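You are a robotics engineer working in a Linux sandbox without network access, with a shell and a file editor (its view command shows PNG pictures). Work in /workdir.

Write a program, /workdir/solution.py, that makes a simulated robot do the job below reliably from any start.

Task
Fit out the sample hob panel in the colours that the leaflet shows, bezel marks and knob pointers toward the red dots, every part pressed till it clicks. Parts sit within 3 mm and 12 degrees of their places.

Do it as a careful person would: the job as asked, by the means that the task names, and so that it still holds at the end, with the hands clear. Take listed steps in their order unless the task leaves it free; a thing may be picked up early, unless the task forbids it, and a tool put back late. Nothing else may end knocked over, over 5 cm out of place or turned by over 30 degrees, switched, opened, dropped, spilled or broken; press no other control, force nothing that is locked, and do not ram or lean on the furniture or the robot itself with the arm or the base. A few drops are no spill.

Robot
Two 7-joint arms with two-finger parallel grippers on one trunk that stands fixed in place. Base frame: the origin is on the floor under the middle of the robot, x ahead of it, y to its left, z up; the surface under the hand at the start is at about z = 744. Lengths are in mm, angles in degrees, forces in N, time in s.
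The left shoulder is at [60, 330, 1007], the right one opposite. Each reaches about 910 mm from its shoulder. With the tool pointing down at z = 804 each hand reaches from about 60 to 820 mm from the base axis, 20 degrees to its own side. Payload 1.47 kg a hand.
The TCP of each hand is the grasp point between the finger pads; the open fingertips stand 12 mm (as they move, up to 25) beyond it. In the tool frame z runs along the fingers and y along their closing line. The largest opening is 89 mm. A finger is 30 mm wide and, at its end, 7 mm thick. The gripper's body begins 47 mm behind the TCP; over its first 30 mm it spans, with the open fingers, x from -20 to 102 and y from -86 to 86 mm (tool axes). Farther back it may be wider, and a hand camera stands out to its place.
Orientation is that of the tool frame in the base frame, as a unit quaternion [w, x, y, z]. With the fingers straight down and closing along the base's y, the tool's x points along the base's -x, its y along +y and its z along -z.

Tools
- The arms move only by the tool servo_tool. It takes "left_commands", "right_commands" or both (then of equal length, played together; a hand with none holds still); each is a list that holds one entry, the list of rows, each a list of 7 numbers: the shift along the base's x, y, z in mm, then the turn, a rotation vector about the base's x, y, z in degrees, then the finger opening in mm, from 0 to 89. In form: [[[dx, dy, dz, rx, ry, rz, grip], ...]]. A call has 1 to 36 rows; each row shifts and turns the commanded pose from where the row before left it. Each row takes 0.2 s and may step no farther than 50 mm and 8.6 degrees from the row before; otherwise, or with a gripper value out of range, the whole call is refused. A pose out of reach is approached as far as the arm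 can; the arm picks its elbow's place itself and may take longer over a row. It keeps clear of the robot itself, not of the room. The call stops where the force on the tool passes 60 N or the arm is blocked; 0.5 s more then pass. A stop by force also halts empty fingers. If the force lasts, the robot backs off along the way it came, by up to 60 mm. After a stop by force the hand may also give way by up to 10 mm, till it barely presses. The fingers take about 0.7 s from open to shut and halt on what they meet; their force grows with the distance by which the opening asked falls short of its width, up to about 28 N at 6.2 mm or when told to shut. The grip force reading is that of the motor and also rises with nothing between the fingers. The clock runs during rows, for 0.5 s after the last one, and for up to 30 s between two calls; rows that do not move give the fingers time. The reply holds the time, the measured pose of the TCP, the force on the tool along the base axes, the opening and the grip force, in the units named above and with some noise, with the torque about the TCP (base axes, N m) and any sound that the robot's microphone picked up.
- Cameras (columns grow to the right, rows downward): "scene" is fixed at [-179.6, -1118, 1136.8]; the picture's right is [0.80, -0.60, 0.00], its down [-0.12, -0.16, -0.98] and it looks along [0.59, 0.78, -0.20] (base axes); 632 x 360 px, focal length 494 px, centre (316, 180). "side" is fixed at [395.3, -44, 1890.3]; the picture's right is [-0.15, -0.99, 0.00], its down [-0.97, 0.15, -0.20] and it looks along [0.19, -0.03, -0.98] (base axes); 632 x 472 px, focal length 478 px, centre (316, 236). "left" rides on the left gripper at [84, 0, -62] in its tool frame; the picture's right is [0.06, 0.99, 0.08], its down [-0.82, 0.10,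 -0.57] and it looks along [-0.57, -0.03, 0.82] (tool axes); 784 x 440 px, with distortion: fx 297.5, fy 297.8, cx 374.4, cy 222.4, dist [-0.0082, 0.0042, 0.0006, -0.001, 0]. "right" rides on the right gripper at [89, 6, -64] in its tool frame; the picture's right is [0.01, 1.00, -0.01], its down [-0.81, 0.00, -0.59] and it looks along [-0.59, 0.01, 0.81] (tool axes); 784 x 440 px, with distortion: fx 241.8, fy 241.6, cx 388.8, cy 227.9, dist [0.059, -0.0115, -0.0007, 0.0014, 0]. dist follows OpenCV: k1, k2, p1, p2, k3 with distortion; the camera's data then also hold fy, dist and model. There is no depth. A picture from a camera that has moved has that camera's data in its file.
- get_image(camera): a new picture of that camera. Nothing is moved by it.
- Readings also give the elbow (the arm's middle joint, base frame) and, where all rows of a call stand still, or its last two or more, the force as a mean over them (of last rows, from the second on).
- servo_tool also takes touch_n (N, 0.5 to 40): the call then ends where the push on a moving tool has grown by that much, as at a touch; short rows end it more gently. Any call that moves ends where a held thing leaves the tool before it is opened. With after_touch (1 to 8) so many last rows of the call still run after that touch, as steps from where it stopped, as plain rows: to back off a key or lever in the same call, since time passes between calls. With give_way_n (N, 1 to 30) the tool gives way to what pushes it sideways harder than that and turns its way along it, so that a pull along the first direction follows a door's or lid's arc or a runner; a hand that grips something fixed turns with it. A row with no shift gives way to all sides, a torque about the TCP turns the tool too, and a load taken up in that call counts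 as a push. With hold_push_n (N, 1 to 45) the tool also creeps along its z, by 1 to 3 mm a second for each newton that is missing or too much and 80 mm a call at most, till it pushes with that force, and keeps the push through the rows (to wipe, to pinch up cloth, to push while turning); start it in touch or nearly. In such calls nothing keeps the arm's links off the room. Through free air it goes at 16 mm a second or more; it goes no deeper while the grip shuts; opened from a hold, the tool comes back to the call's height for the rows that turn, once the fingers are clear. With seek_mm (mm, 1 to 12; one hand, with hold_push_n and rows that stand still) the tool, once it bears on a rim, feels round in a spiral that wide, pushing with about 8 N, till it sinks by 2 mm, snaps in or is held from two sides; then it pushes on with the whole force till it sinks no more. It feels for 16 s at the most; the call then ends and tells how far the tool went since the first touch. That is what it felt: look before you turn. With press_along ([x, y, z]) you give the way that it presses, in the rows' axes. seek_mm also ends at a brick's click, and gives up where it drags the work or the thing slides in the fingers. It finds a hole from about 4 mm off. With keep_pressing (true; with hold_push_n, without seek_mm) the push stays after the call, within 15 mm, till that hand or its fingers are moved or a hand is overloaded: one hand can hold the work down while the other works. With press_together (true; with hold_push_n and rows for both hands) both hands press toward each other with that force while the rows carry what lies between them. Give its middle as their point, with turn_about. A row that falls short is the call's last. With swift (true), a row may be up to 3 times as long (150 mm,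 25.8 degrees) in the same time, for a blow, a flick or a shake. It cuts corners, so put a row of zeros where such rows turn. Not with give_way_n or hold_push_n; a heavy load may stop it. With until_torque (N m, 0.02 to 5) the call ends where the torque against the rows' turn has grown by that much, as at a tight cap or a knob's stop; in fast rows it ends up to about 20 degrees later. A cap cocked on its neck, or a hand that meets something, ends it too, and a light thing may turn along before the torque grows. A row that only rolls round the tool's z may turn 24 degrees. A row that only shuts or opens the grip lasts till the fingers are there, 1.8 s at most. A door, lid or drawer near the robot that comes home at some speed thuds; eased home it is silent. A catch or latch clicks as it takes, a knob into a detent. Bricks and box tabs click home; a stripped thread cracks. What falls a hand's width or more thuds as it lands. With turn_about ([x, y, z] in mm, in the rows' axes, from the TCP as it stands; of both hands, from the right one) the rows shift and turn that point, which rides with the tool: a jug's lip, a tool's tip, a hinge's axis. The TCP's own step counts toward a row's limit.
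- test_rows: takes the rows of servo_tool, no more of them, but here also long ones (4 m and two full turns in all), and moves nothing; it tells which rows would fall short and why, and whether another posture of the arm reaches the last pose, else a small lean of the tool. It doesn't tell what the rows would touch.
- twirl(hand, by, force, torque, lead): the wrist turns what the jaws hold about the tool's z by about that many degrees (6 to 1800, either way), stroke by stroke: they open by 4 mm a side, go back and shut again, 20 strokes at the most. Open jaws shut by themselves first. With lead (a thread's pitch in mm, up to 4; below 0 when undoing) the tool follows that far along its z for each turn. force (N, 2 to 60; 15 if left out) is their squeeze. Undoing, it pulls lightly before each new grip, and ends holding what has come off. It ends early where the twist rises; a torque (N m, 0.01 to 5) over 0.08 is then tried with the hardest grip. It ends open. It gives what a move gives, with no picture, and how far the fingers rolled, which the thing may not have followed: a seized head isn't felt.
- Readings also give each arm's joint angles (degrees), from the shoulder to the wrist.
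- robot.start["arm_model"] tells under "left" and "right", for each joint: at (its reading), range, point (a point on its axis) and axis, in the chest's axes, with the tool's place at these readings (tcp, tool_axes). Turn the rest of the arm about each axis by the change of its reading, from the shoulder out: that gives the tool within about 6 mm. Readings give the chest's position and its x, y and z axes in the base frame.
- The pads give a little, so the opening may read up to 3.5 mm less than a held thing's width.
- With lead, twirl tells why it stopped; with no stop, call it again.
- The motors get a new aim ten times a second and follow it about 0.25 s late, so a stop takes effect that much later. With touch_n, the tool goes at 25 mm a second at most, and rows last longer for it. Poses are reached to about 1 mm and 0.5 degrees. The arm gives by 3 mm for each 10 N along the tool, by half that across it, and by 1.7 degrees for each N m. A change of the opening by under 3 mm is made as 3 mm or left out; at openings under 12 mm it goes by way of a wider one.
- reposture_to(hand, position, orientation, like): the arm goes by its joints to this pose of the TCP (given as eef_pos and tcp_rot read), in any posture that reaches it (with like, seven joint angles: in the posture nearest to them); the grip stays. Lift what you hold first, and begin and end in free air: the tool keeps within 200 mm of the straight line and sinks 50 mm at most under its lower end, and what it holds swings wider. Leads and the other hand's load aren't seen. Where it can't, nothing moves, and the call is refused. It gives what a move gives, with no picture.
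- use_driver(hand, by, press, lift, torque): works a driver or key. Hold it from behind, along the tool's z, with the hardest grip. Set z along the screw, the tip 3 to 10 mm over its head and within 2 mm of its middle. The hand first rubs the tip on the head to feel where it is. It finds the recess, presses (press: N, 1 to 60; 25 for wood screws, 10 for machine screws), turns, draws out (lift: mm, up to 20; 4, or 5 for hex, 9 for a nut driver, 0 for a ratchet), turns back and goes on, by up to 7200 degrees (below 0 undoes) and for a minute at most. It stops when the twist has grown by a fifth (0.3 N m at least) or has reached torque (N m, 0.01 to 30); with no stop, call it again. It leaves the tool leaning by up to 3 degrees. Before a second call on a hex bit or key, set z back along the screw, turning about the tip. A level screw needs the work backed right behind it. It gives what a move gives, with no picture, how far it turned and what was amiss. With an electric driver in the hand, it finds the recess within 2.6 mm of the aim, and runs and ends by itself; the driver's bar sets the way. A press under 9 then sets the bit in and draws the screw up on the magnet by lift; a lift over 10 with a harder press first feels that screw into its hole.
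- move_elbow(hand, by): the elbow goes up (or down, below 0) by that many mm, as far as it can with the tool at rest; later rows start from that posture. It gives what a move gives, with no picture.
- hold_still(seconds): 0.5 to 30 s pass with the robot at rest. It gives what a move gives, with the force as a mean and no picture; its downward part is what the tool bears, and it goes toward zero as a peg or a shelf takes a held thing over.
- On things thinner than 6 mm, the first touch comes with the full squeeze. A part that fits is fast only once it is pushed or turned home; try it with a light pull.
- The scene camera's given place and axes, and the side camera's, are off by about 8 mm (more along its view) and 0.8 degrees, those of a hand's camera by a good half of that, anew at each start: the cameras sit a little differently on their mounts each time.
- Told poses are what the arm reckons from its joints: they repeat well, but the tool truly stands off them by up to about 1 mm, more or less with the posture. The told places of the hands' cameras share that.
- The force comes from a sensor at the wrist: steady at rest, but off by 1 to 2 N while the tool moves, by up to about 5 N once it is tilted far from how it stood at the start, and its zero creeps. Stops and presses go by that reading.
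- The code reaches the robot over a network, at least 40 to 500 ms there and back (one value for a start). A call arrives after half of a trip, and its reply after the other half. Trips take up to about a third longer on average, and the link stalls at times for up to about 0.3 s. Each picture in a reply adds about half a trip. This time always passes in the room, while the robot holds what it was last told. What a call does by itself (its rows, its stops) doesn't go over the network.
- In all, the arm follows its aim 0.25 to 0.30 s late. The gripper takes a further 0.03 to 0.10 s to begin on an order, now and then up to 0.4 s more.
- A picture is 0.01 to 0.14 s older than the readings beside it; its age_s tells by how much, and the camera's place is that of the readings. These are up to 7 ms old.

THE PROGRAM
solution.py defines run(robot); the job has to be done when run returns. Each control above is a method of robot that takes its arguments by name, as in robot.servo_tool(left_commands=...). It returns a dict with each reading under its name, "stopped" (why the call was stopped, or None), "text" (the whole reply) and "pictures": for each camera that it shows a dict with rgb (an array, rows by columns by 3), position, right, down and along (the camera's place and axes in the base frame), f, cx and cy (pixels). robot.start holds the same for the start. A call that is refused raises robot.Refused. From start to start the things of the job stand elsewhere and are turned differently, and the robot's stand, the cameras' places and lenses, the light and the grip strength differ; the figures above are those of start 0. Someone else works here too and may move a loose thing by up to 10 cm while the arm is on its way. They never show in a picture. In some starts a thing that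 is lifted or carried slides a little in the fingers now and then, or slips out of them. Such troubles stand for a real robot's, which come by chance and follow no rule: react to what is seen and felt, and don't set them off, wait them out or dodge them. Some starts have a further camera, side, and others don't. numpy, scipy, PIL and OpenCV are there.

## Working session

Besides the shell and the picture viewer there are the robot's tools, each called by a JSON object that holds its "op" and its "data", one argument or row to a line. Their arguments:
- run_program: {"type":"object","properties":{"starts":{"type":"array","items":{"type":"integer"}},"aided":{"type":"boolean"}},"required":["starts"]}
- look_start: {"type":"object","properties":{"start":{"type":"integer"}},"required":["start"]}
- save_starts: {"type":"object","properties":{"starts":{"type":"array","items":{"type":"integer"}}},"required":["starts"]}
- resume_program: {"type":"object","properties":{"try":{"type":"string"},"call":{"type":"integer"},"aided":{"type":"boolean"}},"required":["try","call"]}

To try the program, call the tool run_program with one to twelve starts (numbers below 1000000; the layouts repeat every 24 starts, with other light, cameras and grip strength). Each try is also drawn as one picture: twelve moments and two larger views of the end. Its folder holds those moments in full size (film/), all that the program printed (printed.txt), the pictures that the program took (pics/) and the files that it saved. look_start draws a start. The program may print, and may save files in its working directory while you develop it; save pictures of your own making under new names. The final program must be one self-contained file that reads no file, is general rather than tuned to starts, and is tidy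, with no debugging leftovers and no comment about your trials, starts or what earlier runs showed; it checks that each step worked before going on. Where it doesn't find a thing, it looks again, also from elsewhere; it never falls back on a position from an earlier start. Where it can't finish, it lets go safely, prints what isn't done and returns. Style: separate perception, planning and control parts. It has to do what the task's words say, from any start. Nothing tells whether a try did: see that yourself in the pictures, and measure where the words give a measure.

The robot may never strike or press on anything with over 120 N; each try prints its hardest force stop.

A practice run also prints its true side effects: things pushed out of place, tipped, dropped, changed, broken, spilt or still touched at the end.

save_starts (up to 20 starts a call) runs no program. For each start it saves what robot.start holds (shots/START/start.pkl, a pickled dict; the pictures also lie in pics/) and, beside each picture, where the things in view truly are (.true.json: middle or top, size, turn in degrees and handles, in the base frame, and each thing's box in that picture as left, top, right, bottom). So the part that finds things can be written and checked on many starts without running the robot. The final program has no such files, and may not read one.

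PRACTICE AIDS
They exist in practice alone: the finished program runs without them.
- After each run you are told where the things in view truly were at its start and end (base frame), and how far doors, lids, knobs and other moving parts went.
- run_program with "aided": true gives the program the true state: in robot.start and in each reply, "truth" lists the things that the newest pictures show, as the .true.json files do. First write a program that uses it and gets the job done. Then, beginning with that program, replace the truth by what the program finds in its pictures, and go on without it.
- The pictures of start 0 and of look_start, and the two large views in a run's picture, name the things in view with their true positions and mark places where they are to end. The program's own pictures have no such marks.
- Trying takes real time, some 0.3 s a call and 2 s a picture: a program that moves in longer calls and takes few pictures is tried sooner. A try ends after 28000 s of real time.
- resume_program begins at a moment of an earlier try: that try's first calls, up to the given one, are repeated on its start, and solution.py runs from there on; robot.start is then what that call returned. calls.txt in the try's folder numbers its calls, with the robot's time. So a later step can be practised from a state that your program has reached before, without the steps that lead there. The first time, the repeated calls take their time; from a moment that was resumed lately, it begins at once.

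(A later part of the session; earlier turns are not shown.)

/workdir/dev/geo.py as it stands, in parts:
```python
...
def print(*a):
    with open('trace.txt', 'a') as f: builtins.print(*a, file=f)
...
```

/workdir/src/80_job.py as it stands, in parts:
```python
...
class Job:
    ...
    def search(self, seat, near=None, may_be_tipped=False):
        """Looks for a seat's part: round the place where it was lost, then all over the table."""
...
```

```bash
cd /workdir; cat dev/build.sh dev/tail.py dev/chaos.py dev/tb.sh dev/sh.sh dev/ed.py; ls; ls runs 2>/dev/null | tail -20
```

```text
#!/bin/bash
cd /workdir; cat src/*.py > solution.py
[ -n "$1" ] && cat dev/tail.py >> solution.py
[ -n "$2" ] && cat $2 >> solution.py
python3 -m py_compile solution.py && wc -l solution.py


# DEV TAIL
import pickle as _pk, time as _tm
np.set_printoptions(suppress=True, precision=1, linewidth=300)
_S = dict(n=0, truth=None, job=None, calls=0)
def note(*a):
    with open('trace.txt', 'a') as f: print(*a, file=f)
class _Spy:
    def __init__(s, r): s.r = r; s.start = r.start; s.Refused = r.Refused
    def __getattr__(s, name):
        def call(**kw):
            r = getattr(s.r, name)(**kw); _S['reply'] = r; _S['calls'] += 1
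            if r.get('truth'): _S['truth'] = r['truth']
            if name == 'get_image': return r
            h = kw.get('hand') or ('left' if 'left_commands' in kw else 'right')
            std = ('stopped in', 'stops so far', 't:', 'left_', 'right_', 'chest', 'left joints', 'right joints')
            note(f"#{_S['calls']}", h[0], '' if name == 'servo_tool' else name, 't', r['t'], 'p', np.array(r[h + '_eef_pos']), 'F', np.array(r[h + '_contact_force']), 'g', r[h + '_finger_gap'], 'q', np.round(r[h + '_joint angles']).astype(int),
                 *[f'{k}={v}' for k, v in kw.items() if 'commands' not in k], (r['stopped'] or '').split('; the comm')[0].replace('the force on the tool changed by as much as was asked', 'TOUCH').replace('it sank and bears again, or is held from two sides', 'SANK').split('):')[-1], *[l for l in r['text'].split('\n') if not l.startswith(std)])
            return r
        return call
_look = Arm.look
def _look2(s):
    v = _look(s); _S['n'] += 1; w = _S['job'].world
    import sys; who = sys._getframe(1).f_code.co_name
    pic = dict(_S['reply']['pictures'][s.hand]); pic['rgb'] = cv2.imencode('.png', pic['rgb'])[1]
    _pk.dump(dict(tag=who, hand=s.hand, pic=pic, truth=_S['reply'].get('truth'), p=v.tcp, R=v.tool, parts=w and [dict(vars(p), kind=p.kind.name) for p in w.parts], wanted=_S.get('wanted'), gap=s.gap, err=s.mount_error, tint=s.tint,
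                  panel=w and vars(w.panel), leaflet=w and vars(w.leaflet), filled=w and [(x.kind.name, x.u) for x in w.seats if x.filled]), open('log%03d.pkl' % _S['n'], 'wb'))
    near = ''
    if _S['reply'].get('truth') and w:
        t = min(_S['truth'], key=lambda t: np.linalg.norm((np.array(t['centre']) - s.position) * [1, 1, .5]))
        odd = [(o['name'], o['centre'], o['tilt']) for o in _S['truth'] if o['tilt'] > 3 and o['name'] != 'leaflet' and o is not t]
        near = (*odd, t['name'], ((np.array(t['centre']) - v.tcp) @ v.tool).round(1).tolist(), 'rel', round(wrap(t['yaw'] + 90 - s.stance.yaw)), 'yaw', t['yaw'], 'tilt', t['tilt'])
    note(f"#{_S['calls']}", 'look', _S['n'], who, *near)
    return v
Arm.look = _look2
_run = run; _init = Job.__init__; _sf = StrayFinder.__init__
def _init2(s, r): _S['job'] = s; _init(s, r)
Job.__init__ = _init2
def _sf2(s, views, world, wanted):
    note('STRAY', _S['n'] - len(views) + 1, _S['n'], wanted.name)
    _pk.dump(dict(first=_S['n'] - len(views) + 1, last=_S['n'], kind=wanted.kind.name, colour=wanted.colour, parts=[dict(vars(p), kind=p.kind.name) for p in world.parts]), open('stray%03d.pkl' % _S['n'], 'wb'))
    _sf(s, views, world, wanted)
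StrayFinder.__init__ = _sf2
def run(robot):
    t = _tm.time(); c = _tm.process_time()
    try: _run(_Spy(robot))
    finally: note('real', round(_tm.time() - t), 'cpu', round(_tm.process_time() - c)); w = _S['job'].world; print('panel', w and (w.panel.origin, round(w.panel.yaw, 1), round(w.panel.scale, 3)))

# DEV CHAOS: lets go of the load on purpose, to practise the recovery
import random as _rd
_CH = dict(rng=None, left=None, count={}, max=1, p=0.55)
_pick = Job.pick
def _pick2(s, grasp):
    _pick(s, grasp)
    if _CH['rng'] is None: _CH['rng'] = _rd.Random(int(s.world.panel.origin[0]) + _SEED)
    n = s.arm.load.part.name; lim = _CH['max'] * (2 if n == 'bezel' else 1); _CH['left'] = None
    if _CH['count'].get(n, 0) < lim and not s.part.tilt and s.part.foot[2] < s.world.table_z + 1:
        import sys
        if sys._getframe(1).f_code.co_name == 'advance':
            _CH['count'][n] = _CH['count'].get(n, 0) + 1
            if _CH['rng'].random() < _CH['p']:
                seat = sys._getframe(1).f_locals['seat']; goal = s.world.seated(seat).foot
                _CH['goal'] = goal; _CH['left'] = _CH['rng'].uniform(*_RANGE)
Job.pick = _pick2
_ga = _Spy.__getattr__
def _ga2(s, name):
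    call = _ga(s, name)
    def servo(**kw):
        job = _S['job']; arm = job.arm
        key = arm and f'{arm.hand}_commands'
        if _CH['left'] is not None and arm.load and key in kw and len(kw) == 1:
            rows = [list(r) for r in kw[key][0]]; p = arm.aim.copy()
            for k, r in enumerate(rows):
                p = p + r[:3]
                if _CH['left'] < 0 and level_distance(arm.position, _CH['goal']) < 14:
                    off = _CH['left'] * direction(_CH['rng'].uniform(0, 360)); _CH['left'] = None; note('CHAOS still drop', arm.load.part.name, off)
                    call(**{key: [[[off[0], off[1], 0, 0, 0, 0, 0], [0] * 7, [0] * 6 + [min(arm.gap + 16, 89)]]]})
                    rep = call(**{key: [[[0, 0, 20, 0, 0, 0, min(arm.gap + 16, 89)], [0, 0, 0, 0, 0, 0, 0]]]})
                    return dict(rep, stopped='the held thing left the tool')
                if level_distance(p, _CH['goal']) < _CH['left']:
                    _CH['left'] = None; note('CHAOS drop', arm.load.part.name, job.world.panel.from_base(p))
                    rows = rows[:k + 3]
                    for q in rows[k:]: q[6] = min(arm.gap + 14, 89)
                    call(**{key: [rows]})
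                    rep = call(**{key: [[[0, 0, 20, 0, 0, 0, rows[-1][6]], [0, 0, 0, 0, 0, 0, 0]]]})
                    return dict(rep, stopped='the held thing left the tool')
        return call(**kw)
    return servo if name == 'servo_tool' else call
_Spy.__getattr__ = _ga2
_SEED = 2; _RANGE = (-25, 0)
#!/bin/bash
cd /workdir; n=$(awk -v pat="$2" -v k=${5:-1} '/^#/{n=substr($1,2)+0} $0 ~ pat {if (++c==k) {print n; exit}}' runs/$1*/trace.txt); W=${W:-190} dev/sh.sh $1 $((n-$3)) $((n+$4)) | sed -E -e 's/([0-9]\.[0-9][0-9])[0-9]+/\1/g' -e "s/, hue=[^,)]*//" -e 's/foot=array//' -e 's/ t [0-9.]+ p/ /'
#!/bin/bash
# compact trace: sh.sh run [from [to]]
sed -E -e 's/ q \[[^]]*\]//' -e 's/Part\(kind=Kind\(name=.*pointed=(True|False)\), /(/' -e 's/np.float64//g' -e 's/  +/ /g' -e 's/(left|right) hand out of reach, approached as far as the arm can/OOR/' -e 's/\[ /[/g' runs/$1*/trace.txt | awk -v a=${2:-0} -v b=${3:-99999} '/^#/{n=substr($1,2)+0} n>=a && n<=b' | cut -c1-${W:-230}
def sub(p,a,b):
    p=[f for f in __import__('glob').glob(f'/workdir/src/{p}*')][0] if p[0].isdigit() else p
    s=open(p).read(); assert s.count(a)>=1,(p,a); open(p,'w').write(s.replace(a,b))
def between(p,a,b,new):
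    p=[f for f in __import__('glob').glob(f'/workdir/src/{p}*')][0] if p[0].isdigit() else p
    s=open(p).read(); i=s.index(a); j=s.index(b,i+1) if b else len(s); open(p,'w').write(s[:i]+new+s[j:])
__pycache__
dev
pics
runs
shots
solution.py
src
start0
view
007_start0
008_start2
009_start2
010_start2
011_start1
011_start3
011_start4
011_start5
012_start3
012_start5
012_start6
012_start7
013_start10
013_start5
013_start8
013_start9
014_start11
014_start12
014_start13
014_start14
```

```bash
cd /workdir; dev/tb.sh 014_start11 "stands -2.6" 45 0 | cut -c1-260
```

```text
#539 look 94 approach centre cap [18.7, -0.2, 65.5] rel -49 yaw -149.0 tilt 0
#540 l  [546.9 -106.9 812.7] F [0.4 0.2 0.4] g 38.9 
#541 l  [545.8 -107. 781.1] F [0.3 0.3 0.4] g 38.9 
#542 l  [545.9 -106.5 769.6] F [0.5 0.4 0.7] g 38.9 touch_n=5.0 
#543 l  [546. -106.6 769.6] F [0.3 0.2 0.5] g 27.1 
#544 l  [546.6 -106.1 827.5] F [0.2 0. 0.5] g 27.1 
#545 l  [532.8 148.7 847.8] F [0.3 -0.4 0.1] g 27.1 
#546 l  [627.6 157.1 847.5] F [0.2 0.2 0.7] g 27.1 
CHAOS still drop white cap [3.6 -8.8 -0. ]
#547 l  [631.3 147.9 847.6] F [0.4 0.4 0.4] g 42.8 
#548 l  [631.4 148.2 867.4] F [0.5 0.1 0.4] g 0.0 
TROUBLE the white cap has slipped out of the fingers
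#549 l  [631.2 148.3 868.6] F [0.4 0.1 0.1] g 0.0 
#550 l  [611.4 219.5 917.9] F [0.3 0.4 0.2] g 88.8 
#551 look 95 tour centre cap [7.0, 10.0, 120.3] rel -12 yaw 3.0 tilt 0
#552 l  [703. 167.8 918.1] F [0.8 0.8 0.1] g 88.8 
#553 look 96 tour hob knob [-77.5, -10.7, 131.2] rel -10 yaw -85.0 tilt 0
#554 l  [560.5 129.6 917.4] F [0.2 0.6 0.4] g 88.8 
#555 look 97 tour hob knob [-71.0, 10.3, 131.7] rel 170 yaw -85.0 tilt 0
STRAY 95 97 white cap
inspect white cap [575.2 -49.7 749.8]
#556 l  [480. 610.3 940.8] F [0.3 0.6 1.1] g 88.8 
#557 r  [565.8 -44.1 831.7] F [-0.4 0.7 0. ] g 88.8 
#558 look 98 tour centre cap [-10.6, 4.2, 84.7] rel -134 yaw -74.0 tilt 0
#559 r  [578.8 -40.8 831.9] F [-0.6 0.8 0. ] g 88.8 
#560 look 99 tour centre cap [-6.0, 1.5, 84.7] rel -44 yaw -74.0 tilt 0
#561 r  [570.6 -58.2 831.7] F [-0.9 0.7 0.5] g 88.8 
#562 look 100 tour centre cap [-13.6, 0.6, 84.4] rel 136 yaw -74.0 tilt 0
STRAY 98 100 white cap
pose (([576.5, -46.6, 739.8]), colour='white', angle=8.59, tilt=0.0, spin=0.0, score=0.87, inspected=False)
=== white cap at place 3 (([576.5, -46.6, 739.8]), colour='white', angle=8.59, tilt=0.0, spin=0.0, score=0.87, inspected=True)
#563 r  [480.8 -610.4 940.4] F [-0.5 0.5 0.3] g 88.8 
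#564 l  [551.5 -48.9 829.5] F [0.3 0.3 0.5] g 48.8 
#565 l  [550.4 -49.4 811.6] F [0.3 0.2 0.5] g 48.8 
#566 look 101 approach centre cap [26.4, 0.9, 64.6] rel 7 yaw -74.0 tilt 0
#567 l  [571.3 -44.8 811.1] F [0.3 -0.3 0.5] g 38.9 
#568 l  [570.4 -46.2 781.7] F [0.3 0.4 0.6] g 38.9 
#569 l  [570.3 -45.9 770.2] F [0.3 0.2 0.3] g 38.9 touch_n=5.0 
#570 l  [570.2 -45.9 770.2] F [0.5 0.3 0.6] g 26.9 
#571 l  [570.9 -45.1 829.5] F [0.3 0.4 0.4] g 26.9 
#572 l  [526.6 151.6 848.7] F [0.2 0.2 0.5] g 26.9 
#573 l  [619.9 158.9 849.5] F [0.2 0.5 0.5] g 26.9 
#574 l  [619.9 159.6 835.4] F [0.1 0.6 0.8] g 26.9 
#575 l  [619.8 158.7 826.1] F [0.3 0.1 0.1] g 26.9 touch_n=2.0 TOUCH
proud [-0. 0.3 4.3]
#576 l  [619.4 157.4 827. ] F [1.1 3. 1.5] g 26.9 
#577 l  [619.3 158.3 826.3] F [0.5 0.1 1.8] g 26.9 
#578 l  [619.7 159.6 827.3] F [0.4 -2.9 1.6] g 26.9 
#579 l  [619.8 159.4 827.2] F [-0.3 0. 2.8] g 26.9 
#580 l  [619.8 159.6 825.8] F [0.4 0.3 0.8] g 34.7 
#581 l  [626. 158.5 845.7] F [0.1 0.3 0.3] g 34.7 heard: thud, thud
#582 l  [626.2 158.2 844.5] F [0.1 0.3 0.8] g 0.0 
#583 l  [626.4 157.5 837.9] F [0.3 0.3 0.6] g 0.0 
#584 l  [626.2 157.2 825.6] F [0.1 0.3 0.5] g 0.0 touch_n=2.5 
top [-0.1 -0. -2.6]
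TROUBLE the white cap at place 3 stands -2.6 mm proud
```

```bash
cd /workdir; cat > dev/ins.py <<'E'
import re,glob,sys,collections
out=collections.defaultdict(list)
for f in sorted(glob.glob('runs/*/trace.txt')):
    if not any(f[5:].startswith(a) for a in sys.argv[1:]): continue
    cur=None
    for l in open(f):
        if l.startswith('==='):
            kind=[k for k in('bezel','knob','cap','key','lens') if k in l.split('Part')[0]][0]
            cur=[f[5:].split('/')[0].replace('start','')]; out[kind].append(cur)
        elif cur is None: continue
        elif l.startswith('proud'): cur.append('p'+l.split()[-1].strip(']') if l.split()[-1]!=']' else 'p'+l.split()[-2])
        elif 'seek_mm' in l: cur.append('S'+re.search(r'seek_mm=(\d)',l)[1]+('' if 'SANK' in l else '?'))
        elif l.startswith('top after'): cur.append('a'+re.findall(r'-?[\d.]+',l)[-1])
        elif l.startswith('top'): cur.append('t'+re.findall(r'-?[\d.]+',l)[-1])
        elif l.startswith('mark error'): cur.append('m%.0f'%float(l.split()[-1]))
        elif l.startswith('TROUBLE') and len(cur)>1: cur.append(l.strip()[8:])
        if cur and 'heard' in l and len(cur)>1: cur.append('<'+l.split('heard: ')[1].strip()+'>')
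for k,v in out.items():
    print(k); print(' | '.join(' '.join(c) for c in v if len(c)>1).replace('<snap>','*'))
E
python3 dev/ins.py 012 013 014 | grep -A1 -E '^(cap|key|lens)'
```

```text
cap
012_3 p5.1 S3 p2. t2. * a0.8 | 012_3 p4.9 S3 p1.8 t2. * a0.9 | 012_3 p1.7 t1.5 * a0.2 | 012_3 p5.5 S3 p2.4 t2.2 * a0.7 | 012_6 p1.5 t1.9 * a0.5 | 012_6 p5.2 S3 p2.2 t2. * a0.6 | 012_6 p5.1 S3 p2.9 t1.7 * a0.9 | 012_6 p5. S3 p1.7 t0.1 * a-1.3 | 012_7 p1.6 t1. * a-0.2 | 012_7 p4.6 S3 p1.3 t1.5 * a0.1 | 012_7 p1.4 t1.4 * a-0. | 012_7 p2. t1.1 * a0.2 | 013_10 p1.8 t1.1 * a-0.1 | 013_10 p1.6 t1.4 * a-0.1 | 013_10 p4.1 S3 p1.3 t1.3 * a-0.2 | 013_5 p5.4 S3 p2.8 t2.3 * a0.9 | 013_5 p5.2 S3 p2.3 t2.1 * a1. | 013_5 p4.5 S3 p1.7 t2. * a0.8 | 013_5 p1.9 t2.2 * a1.1 | 013_8 p6.3 S3 p2.6 t1.5 * a0.5 | 013_8 p5.2 S3 p2.3 t1.5 * a0.2 | 013_9 p5.9 S3 p1.9 t1.4 <snap hardest press of base, trunk or arm so far: 66 N> a0.1 | 013_9 p5.4 S3 p2.2 t1.4 <snap hardest press of base, trunk or arm so far: 66 N> a0.4 | 013_9 p1.7 t1.6 <snap hardest press of base, trunk or arm so far: 66 N> a0. | 013_9 p5.4 S3 p2. t1.6 <snap hardest press of base, trunk or arm so far: 66 N> a0.3 | 014_11 p4.6 S3 p1.5 t1.9 * a0.6 | 014_11 p4.7 S3 p1.9 t2.1 * a0.6 | 014_11 p4.3 <thud, thud> t-2.6 the white cap at place 3 stands -2.6 mm proud | 014_11 p4.1 t1.9 * a0.8 | 014_12 p2.5 t2.2 * a0.9 | 014_12 p2.4 t2.1 * a0.9 | 014_12 p5. S3 p1.9 t1.8 * a0.5 | 014_13 p1.6 t1. * a-0.3 | 014_13 p5.5 S3 p1.7 t0.9 * a-0.3 | 014_13 p1.5 t0.8 * a-0.3 | 014_14 p1.7 t1.1 * a-0.2 | 014_14 p5.1 S3 p1.8 t1.1 * a-0.3 | 014_14 p4.7 S3 p1.4 t0.9 * a-0.4 | 014_14 p4.7 S3 p1.4 t1.4 * a-0.1
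key
012_3 p11.2 S3 p1.2 t1.9 * a0.9 | 012_6 p10.2 S3 p1.8 * | 012_7 p10.2 S3 p1.8 t1.2 * a-0.1 | 013_10 p1.6 t1.3 * a0.2 | 013_5 p10.1 S3 p1.9 t2.4 * a1.2 | 013_8 p1.8 * t0.9 a0.7 | 013_9 p11.3 S3 p1.9 <snap hardest press of base, trunk or arm so far: 66 N> | 014_11 p9.9 S3 p1.9 t2.2 * a0.9 | 014_12 p9.4 S3 p1.6 * t2.2 a2.1 | 014_13 p10.2 S3 p1.9 t1.4 * a0.1 | 014_14 p10.6 S3 p1.5 *
lens
012_3 p3.7 S3 p1. t1.6 * a0.3 | 012_6 p3.8 S3 p1.2 t1.9 * a0.5 | 012_7 p1.2 t1. * a-0.1 | 013_10 p1.2 t0.8 * a-0.2 | 013_5 p3.8 S3 p1.4 t2. * a1. | 013_8 p1.2 t-0. * a-1.1 | 014_11 p3.9 S3 p0.1 t-0.7 a-0.6 t-0.8 a-0.7 the timer lens does not click | 014_11 p3.9 S3 p0. t0.1 a0.1 t0.2 a0.3 the timer lens does not click | 014_11 p3.8 S3 p0.5 t0.1 a0.2 t0.8 a1.8 the timer lens does not click | 014_11 p4.3 S3 p1. t1.7 a0.1 t0.3 a0.4 the timer lens does not click | 014_12 p1.1 t1.8 * a0.6 | 014_13 p3.8 S3 p1.4 t0.9 * a-0.3 | 014_14 p3.5 S3 * p-0.1
```

```bash
cd /workdir; cat > dev/probe.py <<'E'
import re,glob,sys
import numpy as np
for f in sorted(glob.glob('runs/*/trace.txt')):
    if not any(f[5:].startswith(a) for a in sys.argv[1:]): continue
    L=open(f).read().split('\n'); name=''
    for i,l in enumerate(L):
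        if l.startswith('==='): name=l[4:].split(' Part')[0]
        if l.startswith('proud') and float(re.findall(r'-?[\d.]+',l)[-1])>=2.6 and 'seek' not in L[i+1] and L[i+1].startswith('#'):
            def g(l,k): 
                m=re.search(k+r' \[([^]]*)\]',l); return np.array(m[1].split(),float) if m else np.zeros(3)
            F0,p0=g(L[i-1],'F'),g(L[i-1],'p')
            print(f[5:].split('/')[0],name,l,'after seek' if 'seek' in L[i-1] else '', *[(round(float(np.linalg.norm((g(x,'F')-F0)[:2])),1),round(float(np.linalg.norm((g(x,'p')-p0)[:2])),1),round(float((g(x,'p')-p0)[2]),1)) for x in (L[i+1],L[i+3])], F0)
E
python3 dev/probe.py 011 012 013 014; python3 dev/ins.py 012 013 014 | grep -A1 -E '^(bezel|knob)' | sed 's/<snap hardest[^>]*>/*/g' | cut -c1-2500
```

```text
011_start4 timer lens proud [ 0.2 -0.2  2.6]  (0.7, 1.1, 0.3) (0.0, 654.0, -797.6) [ 0.   0.  -0.6]
011_start5 timer lens proud [0.3 0.1 2.7]  (0.4, 0.0, 0.1) (1.3, 600.1, -787.7) [-1.   0.8  0.5]
012_start3 purple knob at place 4 proud [0.1 0.7 9.2]  (4.9, 0.6, -0.2) (5.1, 0.5, 0.8) [ 0.6 -0.1 -0.7]
012_start3 white knob at place 2 proud [-0.2  0.5  9.3]  (3.4, 0.4, 0.8) (2.8, 0.5, 1.0) [ 1.2 -0.7 -0.9]
012_start6 orange cap at place 4 proud [ 1.2 -0.3  2.9] after seek (3.0, 0.4, 0.0) (3.0, 0.6, 0.1) [0.4 0.1 1.3]
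012_start7 white knob at place 2 proud [1.3 0.5 8.8]  (5.7, 0.6, 1.3) (3.4, 0.4, 0.8) [ 1.6  0.2 -0.3]
013_start10 white knob at place 2 proud [ 0.1 -0.2  5.2]  (3.7, 0.5, 0.3) (7.2, 0.2, 0.4) [ 0.  -1.  -0.6]
013_start5 white cap at place 3 proud [ 0.  -0.5  2.8] after seek (2.9, 0.3, 0.2) (3.8, 0.4, 0.2) [0.8 0.5 1.3]
013_start8 black knob at place 1 proud [1.4 0.4 3.2] after seek (5.6, 0.3, 0.0) (5.0, 0.4, 0.1) [-0.2  1.1  2.1]
013_start8 white cap at place 3 proud [ 1.2 -0.3  2.6] after seek (4.2, 0.4, 0.1) (3.9, 1.0, 0.1) [0.1 1.2 1.2]
013_start9 bezel at place 3 proud [0.4 0.2 4.5]  (3.5, 0.5, 1.2) (4.8, 0.4, 1.3) [ 1.  -0.9 -0.7]
014_start11 bezel at place 2 proud [-0.1  0.2  4.6]  (4.8, 0.8, 0.7) (5.7, 0.6, 1.2) [ 1.5  0.3 -0.2]
014_start11 white cap at place 3 proud [-0.   0.3  4.3]  (3.0, 1.4, 0.9) (3.0, 0.9, 1.2) [0.3 0.1 0.1]
014_start11 orange cap at place 4 proud [0.  0.4 4.1]  (4.1, 0.2, 0.2) (3.0, 0.5, 0.4) [ 0.6 -0.1  0.4]
014_start14 white knob at place 2 proud [ 0.8 -0.9  5.6] after seek (4.1, 0.4, 0.1) (5.7, 0.4, 0.0) [0.  0.5 1.8]
bezel
012_3 p8.2 S3 p1.5 m-0 t2.1 * a0.9 | 012_3 p8.6 S3 p1.4 m2 t2.2 * a0.7 | 012_3 p9. S3 p0.9 m3 t2. * a1. | 012_3 p8.1 S3 p1.1 m2 t1.9 * a1. | 012_5 p7.6 S3 p1.5 m-3 t1.9 * a0.9 | 012_5 p7.2 S3 p0.9 m-0 t2.3 * a0.9 | 012_5 p6.6 S3 p0.8 m-1 t1.9 * a0.8 | 012_6 p6.6 S3 p1.4 m-1 t0.3 * a-1.2 | 012_6 p6.1 S3 p1.2 m-0 t0. * a-0.9 | 012_6 p6.8 S3 p0.9 m-0 t2.2 * a0.9 | 012_6 p6.8 S3 p1.3 m2 t2. * a0.4 | 012_7 p8.7 S3 p1.5 m-2 t1.3 * a-0.1 | 012_7 p1.7 m-4 t1.3 * a0.3 | 012_7 p7.9 S3 p1.2 m-3 t1. * a-0.2 | 012_7 p1.1 m-1 t1.3 * a0.3 | 013_10 p6. S3 * p0. m3 | 013_10 p7.3 S3 * p-0.1 m-2 | 013_10 p1.2 m-1 t0.7 * a-0.3 | 013_10 p1.4 m3 t1.1 * a-0.2 | 013_5 p7.8 S3 p1.2 m-4 t1.9 * a0.7 | 013_5 p1.2 m-1 t2. * a0.9 | 013_5 p0.9 m-0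 t1.9 * a0.9 | 013_5 p7.2 S3 p1.1 m-1 t1.9 * a0.8 | 013_8 p1.6 m1 t1.6 * a0.2 | 013_8 p7.1 S3 p1. m1 t1.3 * a0.7 | 013_9 p1.2 m-1 t1.7 * a0.3 | 013_9 p4.5 m-2 t1.4 * a0. | 013_9 p9.3 S3 p2.2 m-3 t1.6 * a0.1 | 013_9 p7.5 S3 p1.3 m-1 t1.3 * a0. | 014_11 p4.6 m0 t2.2 * a1.1 | 014_11 p1.1 m1 t2.2 * a0.8 | 014_11 p6.7 S3 * p-0.2 m0 | 014_11 p6.7 S3 p1.1 m-2 t2. * a1. | 014_12 p5.8 S3 p0.4 m-1 t2. * a1. | 014_12 p7. S3 p0.6 m1 t2.4 * a1.1 | 014_12 p7.2 S3 p1. m0 t2.2 * a1.3 | 014_13 p7.3 S3 p0.9 m-4 t1. * a-0.2 | 014_13 p1.4 m-1 t1.1 * a-0.1 | 014_13 p7.4 S3 p1.2 m-2 t1.2 * a-0.1 | 014_13 p6.8 S3 p1.4 m-2 t1.1 * a-0.1 | 014_14 p5.9 S3 p0.8 m-3 t0.7 * a-0.6 | 014_14 p5.8 S3 * p0.1 m3 | 014_14 p6.3 S3 p1. m-1 t0.6 * a-0.9 | 014_14 p1.6 m2 t0.8 * a-0.4
knob
012_3 p9.2 m-0 t1.3 * a0.3 | 012_3 p12.5 S3 p1.5 m-2 t0.9 * a-0.2 | 012_3 p11.2 S3? p1.8 m-2 t1.6 * a0.3 | 012_3 p9.3 m4 t1.5 * a0.3 | 012_6 p9.9 S3 p1.7 m-1 t1.4 * a0.3 | 012_6 p11.8 S3 p1.4 m0 t-0.3 * a-0.5 | 012_6 p12.3 S3 p2. m2 t-0.1 * a-0.7 | 012_6 p11.2 S3 p1.7 m-1 t1.4 * a0.3 | 012_7 p13.1 S3 p1.7 m-2 t0.9 * a-0.3 | 012_7 p8.8 m1 t0.5 * a-0.6 | 012_7 p10.9 S3? p1.7 m1 t0.8 * a-0.4 | 012_7 p11.6 S3 p1.8 m1 t0.7 * a-0.5 | 013_10 p5.2 m-1 t0.1 * a-1. | 013_10 p1.7 m0 t0.7 * a-0.4 | 013_10 p11.2 S3 p1.6 m-1 t0.6 * a-0.4 | 013_10 p10.2 S3 p1.5 m0 t0.8 * a-0.4 | 013_5 p11.4 S3 p1.8 m-1 t1.6 * a0.4 | 013_5 p12.2 S3 p1.9 m1 t1.6 * a0.5 | 013_5 p11. S3 p1.8 m1 t1.9 * a0.4 | 013_5 p12. S3 p1.9 m-1 t1.7 * a0.5 | 013_8 p11.8 S3 p1.1 m1 t-0. * a-1.2 | 013_8 p16. S3 p3.2 m9 m3 t1. * a-0.2 | 013_9 p11.6 S3 p1.9 m1 t1.1 * a-0.3 | 013_9 p1.8 m-1 t1.2 * a-0.1 | 013_9 p11.7 S3 p2.2 m-1 t0.5 * a-0.8 | 013_9 p14. S3 p2.3 m1 t0.7 * a-0.3 | 014_11 p11.6 S3 p1.7 m-5 t1.5 * a0.3 | 014_11 p11.4 S3 p1.5 m-0 t1.6 * a0.2 | 014_11 p11.5 S3 p1.7 m1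 t1.4 * a0.2 | 014_11 p1.7 m-0 t1.6 * a0.4 | 014_12 p10.7 S3 p1.3 m1 t1.8 * a0.4 | 014_12 p10.2 S3? p0.9 m-1 t1.7 * a0.6 | 014_12 p11. S3 p1.6 m-1 t1.6 * a0.4 | 014_13 p10.9 S3 p1.6 m-1 t0.8 * a-0.5 | 014_13 p9.6 S3 p1.6 m-1 t0.6 * a-0.6 | 014_13 p10.8 S3 p1.4 m1 t0.8 * a-0.4 | 014_13 p9.4 S3? p1.3 m-4 t0.7 * a-0.6 | 014_14 p13.2 S3 p2. m2 t0.3 * a-1. | 014_14 p11.1 S3 p1.6 m1 t0.7 * a-0.6 | 014_14 p10.7 S3 p1.8 m-1 t0.7 * a-0.9 | 014_14 p14.6 S3 p5.6 m-1 t0.8 * a-0.5
```

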